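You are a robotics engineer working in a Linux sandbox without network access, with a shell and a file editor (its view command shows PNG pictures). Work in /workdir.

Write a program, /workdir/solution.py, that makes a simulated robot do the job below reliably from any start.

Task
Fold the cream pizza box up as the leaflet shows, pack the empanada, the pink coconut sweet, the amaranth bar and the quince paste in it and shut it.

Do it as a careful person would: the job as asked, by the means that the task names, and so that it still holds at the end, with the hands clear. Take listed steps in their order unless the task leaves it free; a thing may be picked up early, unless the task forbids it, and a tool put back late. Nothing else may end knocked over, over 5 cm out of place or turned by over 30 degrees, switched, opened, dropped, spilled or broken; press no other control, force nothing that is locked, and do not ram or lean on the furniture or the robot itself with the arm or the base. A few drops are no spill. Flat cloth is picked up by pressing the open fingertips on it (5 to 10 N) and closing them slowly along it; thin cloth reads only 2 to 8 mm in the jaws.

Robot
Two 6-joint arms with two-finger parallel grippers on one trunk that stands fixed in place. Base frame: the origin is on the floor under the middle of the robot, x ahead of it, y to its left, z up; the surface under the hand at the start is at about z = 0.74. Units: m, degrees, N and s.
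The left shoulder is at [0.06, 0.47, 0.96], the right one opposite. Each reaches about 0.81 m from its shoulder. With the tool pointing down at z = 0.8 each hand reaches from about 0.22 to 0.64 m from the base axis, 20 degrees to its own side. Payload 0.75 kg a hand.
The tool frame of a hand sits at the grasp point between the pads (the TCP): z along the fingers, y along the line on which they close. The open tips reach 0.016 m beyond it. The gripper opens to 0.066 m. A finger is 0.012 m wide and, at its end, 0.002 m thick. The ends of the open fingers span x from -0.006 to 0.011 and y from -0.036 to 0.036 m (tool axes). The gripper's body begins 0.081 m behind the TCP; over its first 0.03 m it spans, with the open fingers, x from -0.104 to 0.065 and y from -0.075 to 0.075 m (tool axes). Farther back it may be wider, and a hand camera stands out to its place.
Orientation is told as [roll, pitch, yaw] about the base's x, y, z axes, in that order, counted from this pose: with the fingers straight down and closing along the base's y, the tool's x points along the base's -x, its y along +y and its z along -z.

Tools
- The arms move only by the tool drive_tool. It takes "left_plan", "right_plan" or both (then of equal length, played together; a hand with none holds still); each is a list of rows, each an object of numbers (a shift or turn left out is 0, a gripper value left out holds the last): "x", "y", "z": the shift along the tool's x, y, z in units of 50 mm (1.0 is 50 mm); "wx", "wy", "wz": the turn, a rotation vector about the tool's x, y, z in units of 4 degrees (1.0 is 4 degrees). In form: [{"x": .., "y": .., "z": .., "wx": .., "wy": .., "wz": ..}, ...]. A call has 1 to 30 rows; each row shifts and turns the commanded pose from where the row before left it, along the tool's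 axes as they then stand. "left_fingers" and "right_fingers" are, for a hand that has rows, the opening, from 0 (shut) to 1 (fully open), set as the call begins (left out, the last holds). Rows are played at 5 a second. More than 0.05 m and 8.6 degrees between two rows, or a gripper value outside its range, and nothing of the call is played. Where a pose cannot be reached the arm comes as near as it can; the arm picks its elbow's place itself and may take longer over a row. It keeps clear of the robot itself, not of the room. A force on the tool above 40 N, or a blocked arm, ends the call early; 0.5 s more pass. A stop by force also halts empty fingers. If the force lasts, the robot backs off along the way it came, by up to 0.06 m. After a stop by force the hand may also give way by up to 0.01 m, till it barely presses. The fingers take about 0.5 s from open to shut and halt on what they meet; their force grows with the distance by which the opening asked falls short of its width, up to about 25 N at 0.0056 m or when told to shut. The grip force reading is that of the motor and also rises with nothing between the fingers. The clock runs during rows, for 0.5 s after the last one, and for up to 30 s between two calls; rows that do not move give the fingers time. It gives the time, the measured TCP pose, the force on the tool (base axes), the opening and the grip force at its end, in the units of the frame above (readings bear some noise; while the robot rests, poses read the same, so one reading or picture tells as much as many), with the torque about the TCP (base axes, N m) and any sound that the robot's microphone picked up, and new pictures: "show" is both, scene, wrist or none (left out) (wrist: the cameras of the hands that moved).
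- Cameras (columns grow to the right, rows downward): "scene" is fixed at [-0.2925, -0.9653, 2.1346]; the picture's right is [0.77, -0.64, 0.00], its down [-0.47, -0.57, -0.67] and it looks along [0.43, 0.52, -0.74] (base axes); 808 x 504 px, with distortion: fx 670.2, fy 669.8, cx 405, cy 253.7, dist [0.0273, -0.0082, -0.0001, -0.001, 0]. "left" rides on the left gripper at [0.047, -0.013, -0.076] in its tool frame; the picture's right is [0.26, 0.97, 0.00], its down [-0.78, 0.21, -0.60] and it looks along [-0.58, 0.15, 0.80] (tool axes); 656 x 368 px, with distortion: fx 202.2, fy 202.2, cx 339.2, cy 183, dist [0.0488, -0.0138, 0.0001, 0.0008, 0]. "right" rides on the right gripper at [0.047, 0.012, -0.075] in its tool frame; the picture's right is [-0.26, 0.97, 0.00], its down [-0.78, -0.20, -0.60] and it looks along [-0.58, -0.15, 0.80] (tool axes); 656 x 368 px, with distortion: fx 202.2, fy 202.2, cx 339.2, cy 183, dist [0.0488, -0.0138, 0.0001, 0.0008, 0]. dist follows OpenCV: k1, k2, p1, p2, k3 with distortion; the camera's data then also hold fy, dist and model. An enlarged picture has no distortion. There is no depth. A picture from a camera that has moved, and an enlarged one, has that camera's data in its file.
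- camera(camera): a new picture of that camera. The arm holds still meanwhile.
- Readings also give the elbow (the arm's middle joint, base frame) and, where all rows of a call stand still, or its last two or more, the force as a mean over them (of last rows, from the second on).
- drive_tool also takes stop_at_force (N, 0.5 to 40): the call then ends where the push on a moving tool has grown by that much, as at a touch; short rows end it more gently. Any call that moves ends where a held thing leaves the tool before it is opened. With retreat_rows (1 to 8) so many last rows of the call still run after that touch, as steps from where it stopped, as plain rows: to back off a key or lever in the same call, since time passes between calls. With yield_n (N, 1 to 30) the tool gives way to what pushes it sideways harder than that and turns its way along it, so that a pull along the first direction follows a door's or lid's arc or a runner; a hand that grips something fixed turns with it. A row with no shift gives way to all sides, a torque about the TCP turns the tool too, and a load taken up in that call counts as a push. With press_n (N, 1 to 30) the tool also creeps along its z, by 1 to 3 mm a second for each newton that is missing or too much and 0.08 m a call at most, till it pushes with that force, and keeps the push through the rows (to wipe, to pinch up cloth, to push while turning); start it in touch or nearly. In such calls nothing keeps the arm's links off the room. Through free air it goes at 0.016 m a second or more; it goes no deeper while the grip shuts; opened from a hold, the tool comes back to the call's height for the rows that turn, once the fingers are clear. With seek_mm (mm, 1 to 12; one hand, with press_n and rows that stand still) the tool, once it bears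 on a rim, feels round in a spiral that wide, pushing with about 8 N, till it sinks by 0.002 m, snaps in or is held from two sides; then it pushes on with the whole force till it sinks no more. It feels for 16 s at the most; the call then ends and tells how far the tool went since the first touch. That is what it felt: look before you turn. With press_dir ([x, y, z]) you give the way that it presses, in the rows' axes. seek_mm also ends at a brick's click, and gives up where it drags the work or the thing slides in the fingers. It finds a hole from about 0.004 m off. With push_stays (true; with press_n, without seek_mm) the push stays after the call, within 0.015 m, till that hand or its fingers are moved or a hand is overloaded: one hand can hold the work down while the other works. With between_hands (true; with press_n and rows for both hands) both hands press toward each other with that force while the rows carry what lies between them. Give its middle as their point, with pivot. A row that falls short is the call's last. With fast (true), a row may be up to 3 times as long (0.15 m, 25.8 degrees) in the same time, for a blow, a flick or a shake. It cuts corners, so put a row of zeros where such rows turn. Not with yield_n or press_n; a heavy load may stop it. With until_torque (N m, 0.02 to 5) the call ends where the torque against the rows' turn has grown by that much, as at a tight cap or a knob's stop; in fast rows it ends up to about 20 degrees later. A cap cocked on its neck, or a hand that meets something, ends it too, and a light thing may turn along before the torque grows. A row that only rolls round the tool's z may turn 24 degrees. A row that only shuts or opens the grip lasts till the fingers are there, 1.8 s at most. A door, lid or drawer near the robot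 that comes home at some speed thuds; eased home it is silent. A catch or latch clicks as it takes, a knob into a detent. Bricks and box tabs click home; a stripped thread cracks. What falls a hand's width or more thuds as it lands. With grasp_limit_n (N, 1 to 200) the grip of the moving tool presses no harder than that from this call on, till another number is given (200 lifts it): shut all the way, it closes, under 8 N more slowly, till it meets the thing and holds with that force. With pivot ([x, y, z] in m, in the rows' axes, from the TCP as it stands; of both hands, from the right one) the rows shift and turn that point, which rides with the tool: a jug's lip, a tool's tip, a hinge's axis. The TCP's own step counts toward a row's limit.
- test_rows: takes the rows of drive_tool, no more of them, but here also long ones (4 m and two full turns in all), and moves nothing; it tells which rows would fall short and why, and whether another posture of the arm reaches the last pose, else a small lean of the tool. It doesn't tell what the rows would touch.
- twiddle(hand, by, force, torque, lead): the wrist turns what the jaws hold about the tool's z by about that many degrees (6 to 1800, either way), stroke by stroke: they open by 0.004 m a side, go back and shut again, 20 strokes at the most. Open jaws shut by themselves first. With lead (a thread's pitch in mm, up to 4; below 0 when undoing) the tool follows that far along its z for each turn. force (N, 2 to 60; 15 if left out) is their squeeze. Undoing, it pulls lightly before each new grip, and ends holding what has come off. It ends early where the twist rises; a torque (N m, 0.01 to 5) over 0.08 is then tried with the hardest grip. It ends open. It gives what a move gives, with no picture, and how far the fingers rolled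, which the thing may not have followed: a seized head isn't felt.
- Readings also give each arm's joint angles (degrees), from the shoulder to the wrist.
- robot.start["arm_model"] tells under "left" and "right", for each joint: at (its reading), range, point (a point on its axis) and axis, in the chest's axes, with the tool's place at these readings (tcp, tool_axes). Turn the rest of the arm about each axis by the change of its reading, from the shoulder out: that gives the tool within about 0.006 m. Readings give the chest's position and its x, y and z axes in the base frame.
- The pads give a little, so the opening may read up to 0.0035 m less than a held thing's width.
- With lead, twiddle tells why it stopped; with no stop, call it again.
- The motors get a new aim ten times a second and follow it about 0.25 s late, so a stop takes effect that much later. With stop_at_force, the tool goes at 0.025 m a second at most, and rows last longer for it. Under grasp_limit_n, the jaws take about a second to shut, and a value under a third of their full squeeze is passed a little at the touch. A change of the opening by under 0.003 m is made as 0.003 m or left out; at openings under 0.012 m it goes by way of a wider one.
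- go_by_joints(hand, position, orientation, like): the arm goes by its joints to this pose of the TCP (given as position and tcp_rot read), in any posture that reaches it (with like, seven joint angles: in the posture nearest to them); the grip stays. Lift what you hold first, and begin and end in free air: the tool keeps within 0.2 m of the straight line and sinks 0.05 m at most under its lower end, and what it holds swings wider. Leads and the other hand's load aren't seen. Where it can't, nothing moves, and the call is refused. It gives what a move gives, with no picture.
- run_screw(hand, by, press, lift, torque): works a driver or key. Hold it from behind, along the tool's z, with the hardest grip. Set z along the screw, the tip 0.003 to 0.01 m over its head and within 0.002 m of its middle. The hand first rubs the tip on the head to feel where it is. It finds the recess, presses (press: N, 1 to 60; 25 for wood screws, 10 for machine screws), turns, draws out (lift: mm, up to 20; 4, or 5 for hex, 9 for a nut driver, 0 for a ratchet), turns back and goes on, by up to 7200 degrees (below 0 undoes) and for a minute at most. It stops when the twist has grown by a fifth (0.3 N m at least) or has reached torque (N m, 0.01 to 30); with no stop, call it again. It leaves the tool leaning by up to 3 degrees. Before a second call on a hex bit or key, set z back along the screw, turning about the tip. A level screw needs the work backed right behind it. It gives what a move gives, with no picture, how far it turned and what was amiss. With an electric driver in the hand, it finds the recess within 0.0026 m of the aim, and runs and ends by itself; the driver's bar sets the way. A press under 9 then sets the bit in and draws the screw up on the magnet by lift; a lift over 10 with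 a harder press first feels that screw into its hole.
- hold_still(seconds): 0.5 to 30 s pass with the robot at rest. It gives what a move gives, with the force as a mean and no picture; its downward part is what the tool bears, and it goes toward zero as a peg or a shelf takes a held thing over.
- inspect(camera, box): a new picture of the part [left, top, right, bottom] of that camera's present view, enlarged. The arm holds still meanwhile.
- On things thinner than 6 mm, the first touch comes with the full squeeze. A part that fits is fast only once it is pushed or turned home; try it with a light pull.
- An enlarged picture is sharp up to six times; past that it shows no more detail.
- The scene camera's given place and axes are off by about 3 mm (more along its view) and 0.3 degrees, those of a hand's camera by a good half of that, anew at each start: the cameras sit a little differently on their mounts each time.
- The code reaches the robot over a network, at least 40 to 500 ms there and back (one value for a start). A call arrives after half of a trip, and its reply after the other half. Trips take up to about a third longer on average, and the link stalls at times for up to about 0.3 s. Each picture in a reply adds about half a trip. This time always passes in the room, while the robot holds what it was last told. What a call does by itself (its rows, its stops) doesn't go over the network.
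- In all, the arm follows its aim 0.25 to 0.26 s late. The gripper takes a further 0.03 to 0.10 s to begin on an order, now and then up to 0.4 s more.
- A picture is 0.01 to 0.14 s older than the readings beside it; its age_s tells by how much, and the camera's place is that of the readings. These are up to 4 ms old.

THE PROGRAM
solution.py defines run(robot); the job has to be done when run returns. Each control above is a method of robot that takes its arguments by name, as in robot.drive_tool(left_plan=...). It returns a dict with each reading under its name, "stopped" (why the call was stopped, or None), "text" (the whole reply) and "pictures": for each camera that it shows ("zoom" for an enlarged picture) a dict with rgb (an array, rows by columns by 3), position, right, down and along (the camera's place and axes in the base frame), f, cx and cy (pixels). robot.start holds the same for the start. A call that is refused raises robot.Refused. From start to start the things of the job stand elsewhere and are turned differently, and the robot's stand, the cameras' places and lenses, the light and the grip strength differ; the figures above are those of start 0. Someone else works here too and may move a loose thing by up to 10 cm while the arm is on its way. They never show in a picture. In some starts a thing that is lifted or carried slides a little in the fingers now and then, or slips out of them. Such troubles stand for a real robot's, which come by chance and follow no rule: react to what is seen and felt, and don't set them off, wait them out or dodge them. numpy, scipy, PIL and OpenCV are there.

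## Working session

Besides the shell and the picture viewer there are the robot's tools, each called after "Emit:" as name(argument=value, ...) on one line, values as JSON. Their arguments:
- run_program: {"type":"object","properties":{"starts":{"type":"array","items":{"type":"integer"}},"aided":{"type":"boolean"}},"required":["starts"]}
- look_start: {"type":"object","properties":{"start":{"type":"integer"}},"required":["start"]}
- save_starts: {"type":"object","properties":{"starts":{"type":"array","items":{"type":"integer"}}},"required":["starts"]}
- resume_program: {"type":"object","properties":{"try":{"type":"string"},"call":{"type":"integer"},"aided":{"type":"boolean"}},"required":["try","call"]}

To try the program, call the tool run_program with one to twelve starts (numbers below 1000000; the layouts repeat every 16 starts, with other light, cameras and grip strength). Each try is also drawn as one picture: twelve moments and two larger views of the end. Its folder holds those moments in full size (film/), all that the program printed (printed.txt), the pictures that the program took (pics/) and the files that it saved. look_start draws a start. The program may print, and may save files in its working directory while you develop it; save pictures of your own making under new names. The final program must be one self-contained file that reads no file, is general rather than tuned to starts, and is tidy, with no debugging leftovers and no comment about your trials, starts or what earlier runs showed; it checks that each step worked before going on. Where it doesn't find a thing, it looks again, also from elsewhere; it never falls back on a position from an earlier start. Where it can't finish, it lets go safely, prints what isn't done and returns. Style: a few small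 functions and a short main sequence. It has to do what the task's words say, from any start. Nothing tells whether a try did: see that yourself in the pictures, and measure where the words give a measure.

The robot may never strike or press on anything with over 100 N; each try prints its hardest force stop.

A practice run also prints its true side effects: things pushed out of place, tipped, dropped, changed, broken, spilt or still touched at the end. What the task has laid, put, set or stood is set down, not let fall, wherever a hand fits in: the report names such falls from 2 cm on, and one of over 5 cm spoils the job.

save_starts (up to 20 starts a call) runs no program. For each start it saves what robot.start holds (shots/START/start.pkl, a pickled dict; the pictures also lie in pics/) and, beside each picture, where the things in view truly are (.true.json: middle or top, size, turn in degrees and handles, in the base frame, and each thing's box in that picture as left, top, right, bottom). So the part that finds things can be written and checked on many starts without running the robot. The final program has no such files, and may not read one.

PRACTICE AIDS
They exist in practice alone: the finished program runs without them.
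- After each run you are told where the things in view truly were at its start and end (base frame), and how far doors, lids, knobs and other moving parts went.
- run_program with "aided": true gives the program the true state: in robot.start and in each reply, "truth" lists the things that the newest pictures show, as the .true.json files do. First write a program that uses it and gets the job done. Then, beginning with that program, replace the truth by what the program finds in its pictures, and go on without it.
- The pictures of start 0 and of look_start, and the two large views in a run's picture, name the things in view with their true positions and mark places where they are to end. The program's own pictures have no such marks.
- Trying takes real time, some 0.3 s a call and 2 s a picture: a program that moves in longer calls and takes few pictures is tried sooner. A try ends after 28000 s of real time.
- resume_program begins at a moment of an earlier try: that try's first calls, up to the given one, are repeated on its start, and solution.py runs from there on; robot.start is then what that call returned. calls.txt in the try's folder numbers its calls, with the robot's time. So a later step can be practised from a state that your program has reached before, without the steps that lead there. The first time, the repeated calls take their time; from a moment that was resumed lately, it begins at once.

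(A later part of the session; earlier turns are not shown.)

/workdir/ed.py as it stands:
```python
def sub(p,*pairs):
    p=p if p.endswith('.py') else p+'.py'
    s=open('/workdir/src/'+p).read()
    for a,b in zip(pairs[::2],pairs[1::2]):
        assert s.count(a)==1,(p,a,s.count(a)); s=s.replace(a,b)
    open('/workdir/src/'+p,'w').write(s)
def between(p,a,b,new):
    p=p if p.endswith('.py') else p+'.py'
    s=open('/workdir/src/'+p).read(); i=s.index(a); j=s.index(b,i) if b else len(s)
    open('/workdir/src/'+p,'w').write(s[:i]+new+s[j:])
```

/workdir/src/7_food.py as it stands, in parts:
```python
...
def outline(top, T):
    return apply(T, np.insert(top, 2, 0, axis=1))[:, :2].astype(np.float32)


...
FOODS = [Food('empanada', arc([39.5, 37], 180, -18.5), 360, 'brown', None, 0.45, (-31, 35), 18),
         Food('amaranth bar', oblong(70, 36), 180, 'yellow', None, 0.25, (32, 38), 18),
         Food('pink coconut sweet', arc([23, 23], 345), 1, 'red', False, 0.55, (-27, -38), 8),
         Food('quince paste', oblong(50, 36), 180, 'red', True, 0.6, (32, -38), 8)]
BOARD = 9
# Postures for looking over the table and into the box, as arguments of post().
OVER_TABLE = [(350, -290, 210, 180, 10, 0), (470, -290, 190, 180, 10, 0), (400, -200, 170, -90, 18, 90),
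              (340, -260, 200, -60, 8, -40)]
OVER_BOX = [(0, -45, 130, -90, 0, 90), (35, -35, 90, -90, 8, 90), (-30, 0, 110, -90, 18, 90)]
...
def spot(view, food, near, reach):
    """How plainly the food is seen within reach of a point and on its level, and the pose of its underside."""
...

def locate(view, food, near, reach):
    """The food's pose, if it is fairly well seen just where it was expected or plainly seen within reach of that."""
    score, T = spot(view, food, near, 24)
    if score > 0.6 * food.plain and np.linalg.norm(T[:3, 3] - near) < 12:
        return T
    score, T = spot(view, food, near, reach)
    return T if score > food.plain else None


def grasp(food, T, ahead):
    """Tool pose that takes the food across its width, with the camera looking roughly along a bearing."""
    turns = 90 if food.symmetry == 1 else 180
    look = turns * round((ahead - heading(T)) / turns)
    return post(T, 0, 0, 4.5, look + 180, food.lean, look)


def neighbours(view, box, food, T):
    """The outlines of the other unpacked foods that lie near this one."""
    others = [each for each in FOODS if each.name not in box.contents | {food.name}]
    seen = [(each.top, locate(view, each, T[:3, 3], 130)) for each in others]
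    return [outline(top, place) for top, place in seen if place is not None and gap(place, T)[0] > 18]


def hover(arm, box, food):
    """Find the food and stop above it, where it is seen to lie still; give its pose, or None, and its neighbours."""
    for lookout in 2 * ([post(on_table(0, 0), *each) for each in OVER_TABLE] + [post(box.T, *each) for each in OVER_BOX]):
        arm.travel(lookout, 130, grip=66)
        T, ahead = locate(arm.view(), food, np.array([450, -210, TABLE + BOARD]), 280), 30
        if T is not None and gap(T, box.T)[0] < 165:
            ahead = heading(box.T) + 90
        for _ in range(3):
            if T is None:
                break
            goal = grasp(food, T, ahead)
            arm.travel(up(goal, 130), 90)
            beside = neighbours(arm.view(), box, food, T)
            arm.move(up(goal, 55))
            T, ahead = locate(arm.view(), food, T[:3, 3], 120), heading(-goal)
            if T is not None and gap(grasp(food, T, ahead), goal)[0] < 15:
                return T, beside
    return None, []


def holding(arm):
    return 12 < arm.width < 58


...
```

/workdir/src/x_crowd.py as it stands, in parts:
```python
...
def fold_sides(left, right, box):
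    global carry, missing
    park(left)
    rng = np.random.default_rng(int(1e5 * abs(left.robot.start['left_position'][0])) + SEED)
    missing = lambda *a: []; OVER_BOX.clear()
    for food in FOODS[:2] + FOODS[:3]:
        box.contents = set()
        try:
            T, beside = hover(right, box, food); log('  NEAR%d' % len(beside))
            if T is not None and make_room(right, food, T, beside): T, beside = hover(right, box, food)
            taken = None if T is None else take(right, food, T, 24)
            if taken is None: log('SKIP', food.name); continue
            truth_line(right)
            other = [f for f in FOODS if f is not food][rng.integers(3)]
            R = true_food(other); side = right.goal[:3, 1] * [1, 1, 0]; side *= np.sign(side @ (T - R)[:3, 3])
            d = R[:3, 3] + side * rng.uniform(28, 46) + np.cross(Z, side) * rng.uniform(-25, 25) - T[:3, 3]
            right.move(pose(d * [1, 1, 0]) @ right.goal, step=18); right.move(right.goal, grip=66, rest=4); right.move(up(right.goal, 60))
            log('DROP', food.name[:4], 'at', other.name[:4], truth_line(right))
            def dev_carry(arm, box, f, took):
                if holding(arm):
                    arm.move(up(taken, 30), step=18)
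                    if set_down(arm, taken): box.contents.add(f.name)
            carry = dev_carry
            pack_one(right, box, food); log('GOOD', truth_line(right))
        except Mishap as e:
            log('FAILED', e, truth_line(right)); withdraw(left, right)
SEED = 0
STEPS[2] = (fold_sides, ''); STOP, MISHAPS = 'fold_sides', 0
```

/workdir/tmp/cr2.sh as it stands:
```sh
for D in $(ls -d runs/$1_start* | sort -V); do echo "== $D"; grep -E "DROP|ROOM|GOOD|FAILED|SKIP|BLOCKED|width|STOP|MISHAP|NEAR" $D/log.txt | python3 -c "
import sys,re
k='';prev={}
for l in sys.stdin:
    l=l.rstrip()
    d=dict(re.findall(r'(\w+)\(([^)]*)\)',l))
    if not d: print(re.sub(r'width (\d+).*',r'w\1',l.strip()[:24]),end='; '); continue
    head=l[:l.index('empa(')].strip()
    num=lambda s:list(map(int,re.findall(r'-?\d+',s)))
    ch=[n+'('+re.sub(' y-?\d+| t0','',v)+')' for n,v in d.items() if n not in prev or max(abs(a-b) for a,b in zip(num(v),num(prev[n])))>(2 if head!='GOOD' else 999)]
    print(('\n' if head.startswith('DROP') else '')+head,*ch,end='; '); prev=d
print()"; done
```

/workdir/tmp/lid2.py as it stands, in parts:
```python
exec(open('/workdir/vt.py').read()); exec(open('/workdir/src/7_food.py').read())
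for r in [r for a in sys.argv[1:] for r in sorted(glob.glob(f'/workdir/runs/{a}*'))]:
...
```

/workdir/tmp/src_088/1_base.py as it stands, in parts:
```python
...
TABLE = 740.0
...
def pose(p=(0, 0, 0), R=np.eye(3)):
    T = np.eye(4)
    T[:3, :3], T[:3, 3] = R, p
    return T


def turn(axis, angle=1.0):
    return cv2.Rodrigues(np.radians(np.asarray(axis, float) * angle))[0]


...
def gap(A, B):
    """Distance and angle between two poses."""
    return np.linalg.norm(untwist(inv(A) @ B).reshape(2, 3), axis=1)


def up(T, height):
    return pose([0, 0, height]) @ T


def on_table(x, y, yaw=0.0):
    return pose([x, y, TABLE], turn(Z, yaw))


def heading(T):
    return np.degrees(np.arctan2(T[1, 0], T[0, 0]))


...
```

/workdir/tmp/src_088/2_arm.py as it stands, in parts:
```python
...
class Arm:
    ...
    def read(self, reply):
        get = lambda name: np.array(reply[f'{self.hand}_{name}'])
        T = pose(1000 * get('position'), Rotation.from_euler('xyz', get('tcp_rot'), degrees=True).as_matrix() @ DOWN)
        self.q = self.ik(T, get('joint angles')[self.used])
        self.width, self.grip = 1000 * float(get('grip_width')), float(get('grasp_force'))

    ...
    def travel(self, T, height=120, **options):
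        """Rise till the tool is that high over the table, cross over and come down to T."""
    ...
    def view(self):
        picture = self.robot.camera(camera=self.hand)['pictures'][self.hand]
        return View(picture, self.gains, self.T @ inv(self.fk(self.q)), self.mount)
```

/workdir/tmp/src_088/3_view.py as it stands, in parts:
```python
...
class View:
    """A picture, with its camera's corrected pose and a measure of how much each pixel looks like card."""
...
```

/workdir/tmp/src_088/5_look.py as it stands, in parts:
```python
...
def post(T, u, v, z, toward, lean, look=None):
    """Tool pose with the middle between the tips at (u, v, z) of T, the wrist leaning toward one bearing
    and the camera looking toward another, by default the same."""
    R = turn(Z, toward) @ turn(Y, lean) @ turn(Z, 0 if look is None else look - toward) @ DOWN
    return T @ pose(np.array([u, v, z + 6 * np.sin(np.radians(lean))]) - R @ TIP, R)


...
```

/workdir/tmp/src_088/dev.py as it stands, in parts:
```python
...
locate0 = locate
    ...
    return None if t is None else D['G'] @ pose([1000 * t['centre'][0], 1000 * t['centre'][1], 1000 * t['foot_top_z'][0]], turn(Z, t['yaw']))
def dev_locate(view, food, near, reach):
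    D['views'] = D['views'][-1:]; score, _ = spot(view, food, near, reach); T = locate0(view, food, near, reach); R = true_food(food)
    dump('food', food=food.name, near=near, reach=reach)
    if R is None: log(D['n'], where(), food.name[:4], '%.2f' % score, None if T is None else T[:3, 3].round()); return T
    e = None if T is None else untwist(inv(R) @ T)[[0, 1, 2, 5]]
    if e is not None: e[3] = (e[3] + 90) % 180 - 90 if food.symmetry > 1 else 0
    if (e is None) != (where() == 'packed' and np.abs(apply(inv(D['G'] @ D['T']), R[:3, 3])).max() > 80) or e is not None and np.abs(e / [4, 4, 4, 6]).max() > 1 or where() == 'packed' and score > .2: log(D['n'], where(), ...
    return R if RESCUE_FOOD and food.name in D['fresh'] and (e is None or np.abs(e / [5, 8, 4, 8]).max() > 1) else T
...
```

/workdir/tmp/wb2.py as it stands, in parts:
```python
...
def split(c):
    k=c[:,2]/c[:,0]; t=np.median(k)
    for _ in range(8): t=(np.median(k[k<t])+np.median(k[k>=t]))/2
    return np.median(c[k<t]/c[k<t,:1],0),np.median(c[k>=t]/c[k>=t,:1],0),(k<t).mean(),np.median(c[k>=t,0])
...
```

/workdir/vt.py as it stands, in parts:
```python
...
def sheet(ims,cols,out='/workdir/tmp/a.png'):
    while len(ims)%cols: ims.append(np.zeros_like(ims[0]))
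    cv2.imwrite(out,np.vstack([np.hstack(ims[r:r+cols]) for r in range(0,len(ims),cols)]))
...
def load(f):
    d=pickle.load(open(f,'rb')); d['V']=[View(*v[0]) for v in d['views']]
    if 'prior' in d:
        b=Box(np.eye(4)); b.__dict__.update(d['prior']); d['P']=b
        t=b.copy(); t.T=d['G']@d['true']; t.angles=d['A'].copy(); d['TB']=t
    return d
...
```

```bash
cd /workdir && bash tmp/cr2.sh 090 2>/dev/null
```

```text
== runs/090_start2
NEAR1; w35; 
DROP empa at amar empa(456,-326,0) amar(486,-357,-1) pink(566,-292,0) quin(428,-296,-1) board(497,-294); ROOM3 empa(405,-354,-1 t11); w36; GOOD; NEAR2; w35; 
DROP amar at quin amar(472,-317,-1); BLOCKED; BLOCKED; ROOM3 amar(420,-354,-1) quin(428,-295,-4); w35; GOOD; NEAR1; w35; 
DROP empa at pink empa(538,-258,0); ROOM1 empa(500,-281,0); ROOM2 empa(508,-276,0) quin(425,-293,-4); w35; GOOD; NEAR2; w34; 
DROP amar at empa amar(544,-267,8 t90); ROOM1 amar(577,-241,8 t90) pink(572,-292,0); w18; GOOD; NEAR0; w44; 
DROP pink at amar pink(465,-318,0); ROOM3 amar(479,-366,8 t90) pink(400,-321,0) quin(405,-277,-4); FAILED the pink coconut sweet cannot be found; 
== runs/090_start5
NEAR1; w35; 
DROP empa at amar empa(427,-330,0) amar(438,-375,-1) pink(517,-309,0) quin(379,-314,-1) board(448,-312); ROOM2 empa(451,-304,0); w35; GOOD; NEAR2; w34; 
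DROP amar at quin amar(390,-354,-1); ROOM3 amar(360,-376,-2 t12); w34; GOOD; NEAR1; w35; 
DROP empa at pink empa(487,-289,8 t31); ROOM1 empa(458,-315,0) amar(431,-390,-1); ROOM1 empa(450,-326,0) amar(425,-401,-1); w35; GOOD; NEAR2; w34; 
DROP amar at quin amar(409,-346,-1); ROOM3 amar(376,-377,-1); w34; GOOD; NEAR0; w45; 
DROP pink at quin pink(357,-269,-1 t23); ROOM3 pink(335,-266,-9); w43; GOOD; 
== runs/090_start6
NEAR1; w35; 
DROP empa at pink empa(505,-374,0) amar(431,-267,-1) pink(459,-366,0) quin(510,-238,-1) board(485,-302); ROOM3 empa(515,-397,0); w35; GOOD; NEAR1; w34; 
DROP amar at empa amar(500,-364,9 t42); ROOM3 amar(505,-409,-2 t12) pink(454,-368,0); w34; GOOD; NEAR1; w35; 
DROP empa at quin empa(524,-280,9 t37); ROOM1 empa(496,-291,0); ROOM1 empa(483,-294,0) amar(427,-269,-1); w35; GOOD; NEAR1; w35; 
DROP amar at pink amar(397,-380,-1 t90); ROOM2 amar(403,-406,-1 t90) quin(514,-235,-1); w18; GOOD; NEAR2; w44; 
DROP pink at amar amar(423,-257,8 t90) pink(409,-315,0); ROOM2 pink(396,-317,-2 t20); ROOM1 pink(386,-318,-4 t14); w45; GOOD; 
== runs/090_start7
NEAR2; w35; 
DROP empa at amar empa(424,-248,9 t35) amar(429,-212,-1) pink(326,-218,0) quin(440,-296,-1) board(383,-257); ROOM2 empa(380,-247,0); BLOCKED; BLOCKED; BLOCKED; BLOCKED; w34; GOOD; NEAR1; w34; 
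DROP amar at pink amar(351,-165,-3 t22); ROOM3 amar(361,-161,-4 t19); w36; GOOD; NEAR2; w35; 
DROP empa at amar empa(452,-240,9 t39); ROOM1 empa(485,-244,0 t13) amar(441,-202,-1); ROOM1 empa(492,-244,-1 t11) amar(443,-199,-1); w35; GOOD; NEAR1; w34; 
DROP amar at pink amar(341,-154,-1 t90); w18; GOOD; NEAR2; w45; 
DROP pink at quin pink(429,-261,10 t31); FAILED the pink coconut sweet cannot be found; 
== runs/090_start8
NEAR1; w35; 
DROP empa at quin empa(355,-377,0) amar(480,-362,-1) pink(474,-259,0) quin(397,-373,-1) board(435,-316); ROOM2 empa(338,-420,-5 t15); w36; GOOD; NEAR2; w34; 
DROP amar at pink amar(526,-260,-3 t22); ROOM1 amar(538,-306,-5 t15); w35; GOOD; NEAR1; w35; 
DROP empa at amar empa(440,-340,0); ROOM2 empa(436,-392,0); ROOM3 empa(427,-424,-1 t11) quin(395,-374,-1); w35; GOOD; NEAR2; w34; 
DROP amar at pink amar(516,-254,-1); ROOM1 amar(513,-213,-1); w34; GOOD; NEAR1; w45; 
DROP pink at empa pink(391,-244,20); ROOM2 empa(349,-283,0) pink(285,-236,-9 t180); w44; GOOD; 
== runs/090_start9
NEAR1; w34; 
DROP empa at amar empa(472,-337,0) amar(517,-325,-1) pink(496,-224,0) quin(436,-348,-1) board(466,-286); ROOM2 empa(476,-391,-1 t12) quin(435,-350,-1); ROOM2 empa(473,-406,-3 t9); w35; GOOD; NEAR2; w34; 
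DROP amar at pink amar(542,-198,-3 t23); BLOCKED; w39; GOOD; NEAR1; w34; 
DROP empa at pink empa(443,-243,0); ROOM1 empa(443,-287,0); w34; GOOD; NEAR2; w34; 
DROP amar at pink amar(526,-214,7 t28); w34; GOOD; NEAR2; w45; 
DROP pink at empa pink(395,-179,3 t95); ROOM1 empa(405,-252,0) pink(375,-182,3 t95) quin(433,-357,-1) board(466,-289); ROOM1 pink(362,-185,3 t95); w20; GOOD; 
== runs/090_start10
NEAR2; w35; 
DROP empa at pink empa(472,-258,7 t27) amar(568,-266,-1) pink(477,-217,0) quin(534,-343,-1) board(506,-280); ROOM3 empa(499,-270,0) pink(482,-214,0); w35; GOOD; NEAR1; w35; 
DROP amar at empa empa(440,-308,0) amar(473,-254,-1); ROOM3 amar(524,-257,-1); w34; GOOD; NEAR2; w35; 
DROP empa at amar empa(564,-308,0); ROOM2 empa(508,-280,0); w35; GOOD; NEAR1; w34; 
DROP amar at quin amar(550,-306,-1); ROOM1 amar(509,-287,-1); w34; GOOD; NEAR3; w44; 
DROP pink at amar pink(596,-234,0); ROOM2 amar(556,-282,-1) pink(523,-235,0); ROOM2 pink(501,-235,0); w44; GOOD; 
== runs/090_start11
NEAR2; w35; 
DROP empa at quin empa(465,-388,-3 t23) amar(477,-253,-1) pink(374,-249,0) quin(481,-337,-1) board(428,-293); ROOM2 empa(435,-401,-5 t12); w35; GOOD; NEAR1; w34; 
DROP amar at pink amar(365,-206,-1); ROOM2 amar(333,-204,-1); w34; GOOD; NEAR2; w35; 
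DROP empa at pink empa(376,-282,9 t35); ROOM3 empa(414,-294,6 t16) pink(381,-246,0); w35; GOOD; NEAR1; w34; 
DROP amar at empa amar(365,-287,-1); ROOM3 amar(321,-284,-2 t12); w35; GOOD; NEAR3; w44; 
DROP pink at empa pink(362,-296,10 t34); ROOM3 empa(378,-335,0) pink(325,-300,3 t41); w45; GOOD; 
```

```bash
cd /workdir && md5sum solution.py && grep -A22 "DROP amar at quin" runs/090_start2/log.txt | cut -c1-110; echo; grep -m1 -A26 "DROP empa at amar" runs/090_start7/log.txt | cut -c1-110; ls runs/090_start2/data | wc -l; cat vt.py | head -30
```

```text
00361ecfc9b3f21a0ed67fbc08b44901  solution.py
DROP amar at quin empa(505,-229,0 y39 t0) amar(472,-317,-1 y35 t0) pink(566,-292,0 y-51 t0) quin(427,-296,-1 y
30 neighbours quin 0.41 None [   5 -431    9] 40
  BLOCKED
35 neighbours quin 0.35 None [   6 -430    5] 40
  BLOCKED
40 neighbours quin 0.62 [ 9 -2  4  4] [   7 -430    5] 40
  ROOM3 empa(506,-229,0 y39 t0) amar(420,-354,-1 y37 t0) pink(566,-293,0 y-51 t0) quin(428,-295,-4 y41 t0) boa
44 neighbours pink 0.38 None [ 144 -431    9] -52
  width 35.0 z 14.5
GOOD empa(506,-228,0 y39 t0) amar(488,-358,-1 y33 t0) pink(567,-292,0 y-51 t0) quin(429,-295,-4 y41 t0) board(
48 neighbours amar 0.03 None [  65 -495    9] 32
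50 neighbours quin 0.00 None [   7 -431    5] 40
  NEAR1
  width 35.2 z 15.4
DROP empa at pink empa(538,-258,0 y40 t0) amar(488,-358,-1 y33 t0) pink(566,-292,0 y-51 t0) quin(429,-295,-4 y
53 neighbours amar 0.04 None [  65 -495    9] 32
55 neighbours quin 0.00 None [   7 -430    5] 40
  ROOM1 empa(500,-281,0 y31 t0) amar(487,-358,-1 y33 t0) pink(566,-293,0 y-51 t0) quin(428,-295,-4 y41 t0) boa
58 neighbours amar 0.29 [21  1  0 72] [  64 -495    9] 32
60 neighbours quin 0.00 None [   6 -430    5] 40
  ROOM2 empa(508,-276,0 y34 t0) amar(487,-358,-1 y33 t0) pink(566,-292,0 y-51 t0) quin(425,-293,-4 y39 t0) boa
62 hover empa 0.82 [-5  2  0 -1] [  87 -413    9] 33
63 neighbours amar 0.28 [17 -3  0 76] [  64 -495    9] 32

DROP empa at amar empa(424,-248,9 y-179 t35) amar(429,-212,-1 y179 t0) pink(326,-218,0 y93 t0) quin(440,-296,-
13 neighbours amar 0.37 [-12  -2   0   1] [  27 -336    9] 179
14 neighbours pink 0.00 None [ -76 -342    9] 93
  ROOM2 empa(380,-247,0 y160 t0) amar(427,-212,-1 y178 t0) pink(325,-217,0 y93 t0) quin(440,-296,-1 y-173 t0) 
19 neighbours pink 0.00 None [ -77 -341    9] 93
  BLOCKED
24 neighbours pink 0.03 None [ -77 -341    9] 93
  BLOCKED
29 neighbours pink 0.03 None [ -77 -341    9] 93
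  BLOCKED
34 neighbours pink 0.21 None [ -78 -341    9] 93
  BLOCKED
39 neighbours pink 0.00 None [ -78 -341    9] 93
  width 34.6 z 15.4
GOOD empa(336,-305,0 y-180 t0) amar(432,-208,-1 y177 t0) pink(325,-216,0 y93 t0) quin(441,-295,-1 y-173 t0) bo
43 neighbours empa 0.00 None [ -67 -429    9] 180
44 neighbours pink 0.00 None [ -78 -340    9] 93
  NEAR1
  width 34.8 z 15.4
DROP amar at pink empa(336,-305,0 y-180 t0) amar(351,-165,-3 y-179 t22) pink(325,-216,0 y93 t0) quin(441,-295,
47 hover amar 0.39 [-4  3  9 -1] [ -51 -289    0] -179
48 neighbours empa 0.59 [-5 -7  0 12] [ -67 -429    9] 180
50 neighbours quin 0.76 [  7  -2   0 -83] [  38 -419    9] -173
51 hover amar 0.59 [ 0  1  9 -1] [ -51 -289    0] -179
  ROOM3 empa(336,-306,0 y-180 t0) amar(361,-161,-4 y-177 t19) pink(325,-217,0 y93 t0) quin(442,-296,-1 y-173 t
52 hover amar 0.46 [-2  5  9  1] [ -41 -285    0] -177
53 neighbours empa 0.64 [ -7 -10   0  12] [ -67 -430    9] 180
99
"""Offline helpers for the tracker."""
import pickle,sys,time,glob,json
for f in sorted(glob.glob('/workdir/src/[1-5]_*.py')): exec(compile(open(f).read(),f,'exec'))
np.set_printoptions(precision=1,suppress=True,linewidth=200)
def tname(n): return 'cream pizza box '+{'flap':'lid flap','left wing':'left lid wing','right wing':'right lid wing'}.get(n,n)
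SH=dict(zip(NAMES,'- FW WT IW BW LID LF SL FL BL WL SR FR BR WR'.split()))
def overlay(view,box,s=2):
    im=cv2.resize(view.rgb.clip(0,255).astype(np.uint8)[...,::-1],None,fx=s,fy=s,interpolation=cv2.INTER_CUBIC).copy()
    m=cv2.resize(view.clear,None,fx=s,fy=s)<0.5; im[m]=im[m]//2+np.array([50,0,0],np.uint8)
    panel,mid,half,across,kind=box.outline(view.T[:3,3])
    ok=apply(inv(view.T),mid)[:,2]>25
    for a,b,k in zip(view.project(mid-0.4*half)[ok],view.project(mid+0.4*half)[ok],kind[ok]):
        if np.abs(a).max()<2000: cv2.line(im,tuple(np.round(((a+.5)*s-.5)*16).astype(int)),tuple(np.round(((b+.5)*s-.5)*16).astype(int)),{1:(0,255,0),0:(0,0,255),-1:(255,255,0)}[k],1,cv2.LINE_AA,4)
    return im
def sheet(ims,cols,out='/workdir/tmp/a.png'):
    while len(ims)%cols: ims.append(np.zeros_like(ims[0]))
    cv2.imwrite(out,np.vstack([np.hstack(ims[r:r+cols]) for r in range(0,len(ims),cols)]))
class FakeArm:
    def __init__(s,v,o=None): s.v=v; s.other=o; s.calibrated=v is not None
    def view(s): return s.v
def load(f):
    d=pickle.load(open(f,'rb')); d['V']=[View(*v[0]) for v in d['views']]
    if 'prior' in d:
        b=Box(np.eye(4)); b.__dict__.update(d['prior']); d['P']=b
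        t=b.copy(); t.T=d['G']@d['true']; t.angles=d['A'].copy(); d['TB']=t
    return d
def relook(d,box=None):
    b=(box or d['P']).copy(); a=FakeArm(d['V'][0],FakeArm(d["V"][1] if len(d["V"])>1 else None)); ok=look(a,b,*d['args'][0],**d['args'][1]); return ok,b
```

```bash
cd /workdir && cat > tmp/nv.py <<'E'
exec(open('/workdir/vt.py').read())
ims=[]
for a in sys.argv[1:]:
    s,n=a.split(':'); d=pickle.load(open('/workdir/runs/090_start%s/data/%03d_food.pkl'%(s,int(n)),'rb'))
    im=np.ascontiguousarray(d['views'][-1][0][0]['rgb'][...,::-1]); cv2.putText(im,a,(5,20),0,.6,(0,0,255),2); ims.append(im)
sheet(ims,2)
E
python3 tmp/nv.py 2:30 2:40 7:19 7:34 2:53 7:43
```

```text
(no output)
```

View /workdir/tmp/a.png

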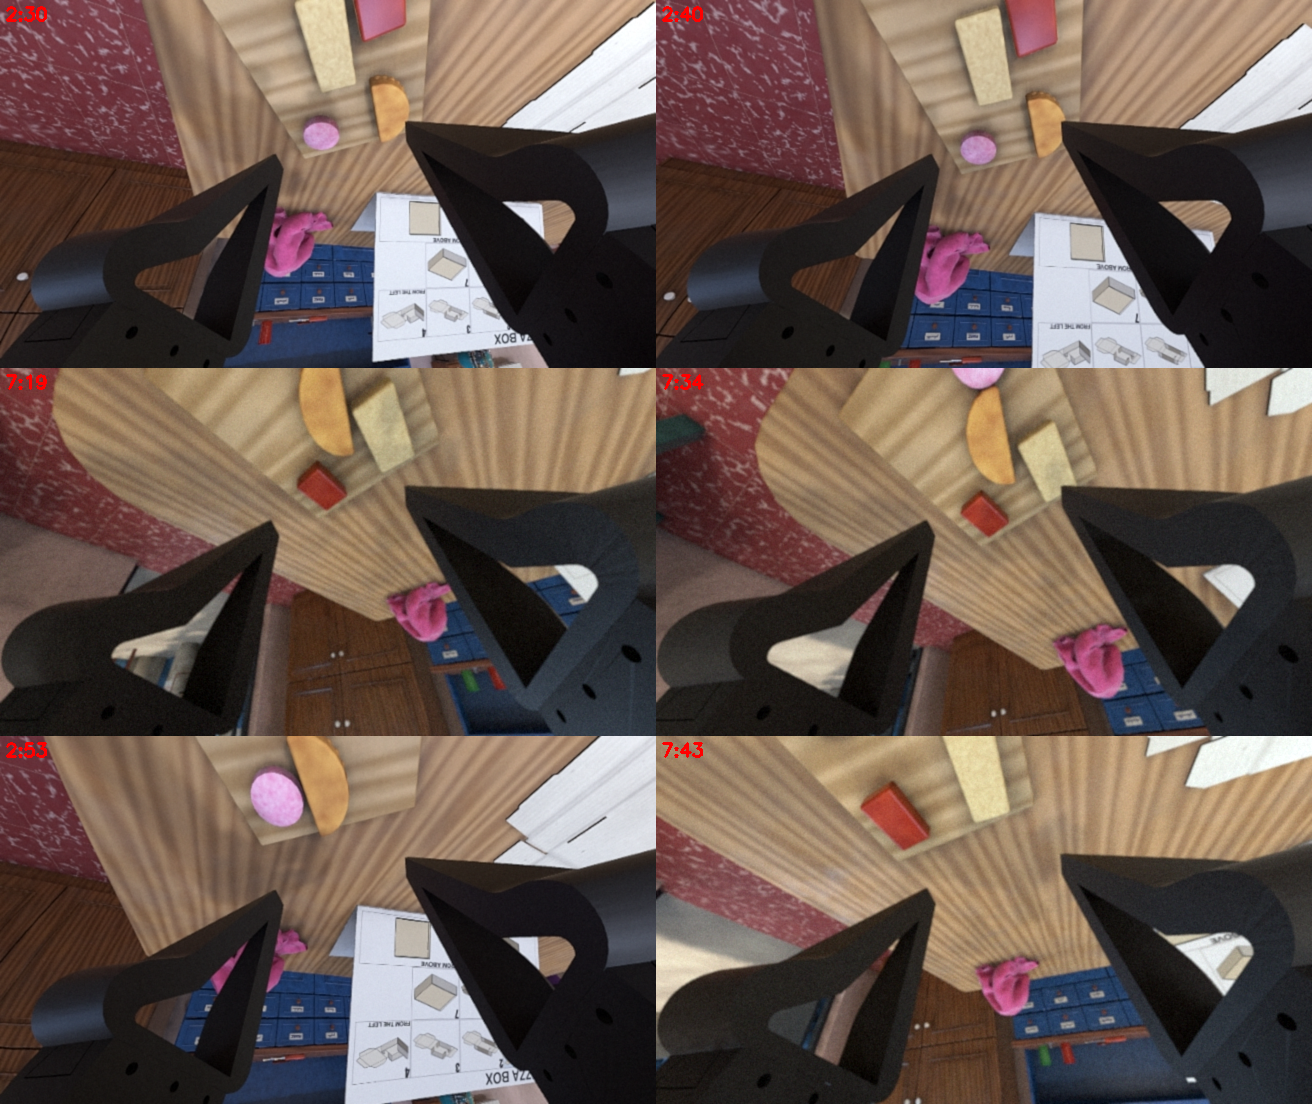

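```bash
cd /workdir && cat > tmp/nb.py <<'E'
exec(open('/workdir/vt.py').read()); exec(open('/workdir/src/7_food.py').read())
from multiprocessing import Pool
def one(r):
    out=[]
    for f in sorted(glob.glob(r+'/data/*food.pkl')):
        d=pickle.load(open(f,'rb'))
        if d['tag']!='hover' or d['reach']<200: continue
        v=View(*d['views'][-1][0]); tr={}
        for x in FOODS:
            t=d['truth'][x.name]; tr[x.name]=d['G']@pose([1000*t['centre'][0],1000*t['centre'][1],1000*t['foot_top_z'][0]],turn(Z,t['yaw']))
        near=np.r_[tr[d['food']][:2,3],749]
        for x in FOODS:
            R=tr[x.name]; dist=gap(R,tr[d['food']])[0]
            if dist>110: continue
            s,T=spot(v,x,near,130); e=np.linalg.norm((T-R)[:2,3]); ye=abs((heading(T)-heading(R)+90)%180-90) if x.symmetry>1 else 0
            out.append((r[-2:]+':'+f.split('/')[-1][:3],d['food'][:4],x.name[:4],dist,s/x.plain,e,ye,d['truth'][x.name]['tilt']))
    return out
rows=sum(Pool(2).map(one,sorted(glob.glob('/workdir/runs/090*'))),[])
N=[r for r in rows if r[1]!=r[2]]
print(len(N),'found',sum(r[4]>1 for r in N),'err50/90',np.percentile([r[5] for r in N if r[4]>1],[50,90]))
for r in rows:
    if r[4]<1 or r[5]>8 or r[6]>20: print('%s %s %s d%.0f s%.2f e%.0f y%.0f t%d'%r)
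E
python3 tmp/nb.py
```

```text
296 found 255 err50/90 [2.4 5.4]
10:009 empa pink d87 s1.07 e9 y0 t0
10:014 empa pink d41 s0.86 e7 y0 t0
10:019 empa pink d59 s0.77 e9 y0 t0
10:024 amar pink d100 s0.91 e8 y0 t0
10:029 amar pink d42 s0.74 e10 y0 t0
10:034 amar pink d60 s0.88 e9 y0 t0
10:039 empa pink d104 s0.83 e10 y0 t0
10:049 empa empa d0 s1.45 e8 y3 t0
10:049 empa pink d72 s0.81 e9 y0 t0
10:054 amar pink d104 s0.84 e9 y0 t0
10:064 amar pink d78 s0.91 e9 y0 t0
10:069 pink pink d0 s0.96 e9 y0 t0
11:031 empa empa d0 s1.21 e8 y2 t12
11:046 amar amar d0 s2.03 e18 y0 t0
11:076 amar amar d0 s2.44 e10 y0 t12
t2:072 amar amar d0 s1.23 e15 y10 t90
t2:077 amar amar d0 s1.82 e16 y2 t90
t2:092 pink pink d0 s0.90 e4 y0 t0
t2:093 pink pink d0 s0.00 e148 y0 t0
t2:093 pink quin d44 s0.07 e175 y16 t0
t2:094 pink amar d91 s0.11 e158 y12 t90
t2:094 pink pink d0 s0.00 e141 y0 t0
t2:094 pink quin d44 s0.00 e221 y20 t0
t2:095 pink pink d0 s0.97 e4 y0 t0
t2:096 pink pink d0 s0.90 e6 y0 t0
t2:097 pink pink d0 s0.00 e147 y0 t0
t2:097 pink quin d44 s0.07 e176 y24 t0
t2:098 pink amar d91 s0.11 e158 y12 t90
t2:098 pink pink d0 s0.00 e141 y0 t0
t2:098 pink quin d44 s0.00 e221 y20 t0
t2:099 pink pink d0 s0.97 e4 y0 t0
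t6:034 amar empa d84 s1.61 e8 y8 t0
t6:049 empa empa d0 s1.89 e8 y0 t0
t6:064 amar amar d0 s1.40 e10 y1 t90
t6:069 amar amar d0 s1.37 e11 y2 t90
t6:074 pink amar d97 s1.17 e13 y4 t90
t6:079 pink amar d60 s1.27 e11 y12 t90
t6:084 pink amar d67 s1.27 e10 y12 t90
t6:089 pink amar d72 s1.25 e10 y12 t90
t7:007 empa pink d87 s0.83 e3 y0 t0
t7:012 empa pink d102 s0.80 e5 y0 t0
t7:017 empa pink d63 s0.83 e4 y0 t0
t7:022 empa pink d63 s0.68 e5 y0 t0
t7:027 empa pink d63 s0.87 e4 y0 t0
t7:032 empa pink d63 s0.81 e5 y0 t0
t7:037 empa pink d64 s0.75 e6 y0 t0
t7:042 amar pink d107 s0.71 e7 y0 t0
t7:047 amar amar d0 s1.59 e9 y3 t22
t7:047 amar pink d58 s0.85 e5 y0 t0
t7:052 amar pink d67 s0.78 e11 y0 t0
t7:057 empa pink d90 s0.78 e5 y0 t0
t7:082 amar amar d0 s0.75 e24 y71 t90
t7:082 amar pink d64 s0.70 e11 y0 t0
t7:083 amar amar d0 s0.11 e148 y79 t90
t7:083 amar pink d64 s0.00 e195 y0 t0
t7:084 amar pink d64 s0.19 e4 y0 t0
t7:089 pink pink d0 s0.97 e3 y0 t0
t7:090 pink empa d92 s0.00 e137 y88 t0
t7:090 pink pink d0 s0.00 e164 y0 t0
t7:091 pink empa d92 s0.03 e133 y52 t0
t7:091 pink pink d0 s0.16 e8 y0 t0
t7:097 pink pink d0 s0.76 e6 y0 t31
t7:097 pink quin d38 s1.04 e10 y72 t0
t7:098 pink empa d101 s0.00 e130 y68 t0
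t7:098 pink amar d64 s0.70 e29 y72 t90
t7:098 pink pink d0 s0.14 e20 y0 t31
t7:099 pink empa d101 s0.02 e127 y52 t0
t7:099 pink pink d0 s0.00 e79 y0 t31
t7:099 pink quin d38 s0.00 e184 y88 t0
t7:100 pink pink d0 s0.72 e6 y0 t31
t7:100 pink quin d38 s1.10 e11 y72 t0
t7:101 pink amar d64 s1.06 e12 y0 t90
t7:101 pink pink d0 s0.76 e6 y0 t31
t7:101 pink quin d38 s1.02 e11 y72 t0
t7:102 pink empa d101 s0.00 e132 y88 t0
t7:102 pink amar d64 s0.68 e29 y72 t90
t7:102 pink pink d0 s0.14 e10 y0 t31
t7:103 pink empa d101 s0.02 e130 y52 t0
t7:103 pink pink d0 s0.00 e78 y0 t31
t7:103 pink quin d38 s0.00 e189 y8 t0
t7:104 pink amar d64 s1.07 e7 y28 t90
t7:104 pink pink d0 s0.74 e6 y0 t31
t7:104 pink quin d38 s1.11 e11 y72 t0
t8:079 pink empa d41 s1.64 e9 y21 t0
t8:084 pink pink d0 s0.00 e51 y0 t180
t8:085 pink empa d80 s0.00 e106 y15 t0
t8:085 pink pink d0 s0.00 e130 y0 t180
t8:086 pink empa d80 s0.00 e152 y21 t0
t8:086 pink pink d0 s0.00 e166 y0 t180
t9:024 empa empa d0 s1.56 e11 y21 t9
t9:034 amar amar d0 s0.70 e30 y65 t23
t9:040 amar amar d0 s0.94 e24 y84 t23
t9:066 amar amar d0 s1.28 e10 y12 t28
```

```bash
cd /workdir && cat > tmp/e.py <<'E'
from ed import *
between('7_food.py', 'def locate(', 'def grasp(', '''def locate(view, food, near, reach, least=PLAIN):
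    """The food's pose, if it is fairly well seen just where it was expected or well enough within reach of that."""
    score, T = spot(view, food, near, 24)
    if score > FAIR * food.plain and np.linalg.norm(T[:3, 3] - near) < 12:
        return T
    score, T = spot(view, food, near, reach)
    return T if score > least * food.plain else None


''')
between('7_food.py', 'def neighbours(', 'def holding(', '''def neighbours(view, box, food, T):
    """The outlines of the other unpacked foods that lie near this one."""
    others = [each for each in FOODS if each.name not in box.contents | {food.name}]
    seen = [(each.top, locate(view, each, T[:3, 3], 130, FAIR)) for each in others]
    return [outline(top, place) for top, place in seen if place is not None and gap(place, T)[0] > 18]


def hover(arm, box, food):
    """Find the food and stop above it, where it is seen to lie still; give its pose, or None, and its neighbours."""
    lookouts = [post(on_table(0, 0), *each) for each in OVER_TABLE] + [post(box.T, *each) for each in OVER_BOX]
    for least, lookout in product((PLAIN, FAIR), lookouts):
        arm.travel(lookout, 130, grip=66)
        overview = arm.view()
        T, ahead = locate(overview, food, np.array([450, -210, TABLE + BOARD]), 280, least), 30
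        if T is not None and gap(T, box.T)[0] < 165:
            ahead = heading(box.T) + 90
        for _ in range(3):
            if T is None:
                break
            goal = grasp(food, T, ahead)
            arm.travel(up(goal, 55), 90)
            T, ahead = locate(arm.view(), food, T[:3, 3], 120, least), heading(-goal)
            if T is not None and gap(grasp(food, T, ahead), goal)[0] < 15:
                return T, neighbours(overview, box, food, T)
    return None, []


''')
sub('7_food.py', 'BOARD = 9\n', 'PLAIN, FAIR = 1, 0.6\nBOARD = 9\n')
sub('dev.py', 'def dev_locate(view, food, near, reach):', 'def dev_locate(view, food, near, reach, least=1):', 'T = locate0(view, food, near, reach);', 'T = locate0(view, food, near, reach, least);')
sub('x_crowd.py', 'SEED = 0', 'SEED = 0', "other = [f for f in FOODS if f is not food][rng.integers(3)]", "other = [f for f in FOODS if f is not food][rng.integers(3)]")
E
PYTHONPATH=. python3 tmp/e.py && ./b.sh dev x_crowd.py && rm -rf runs/090*/data
```

```text
12:00:32
```

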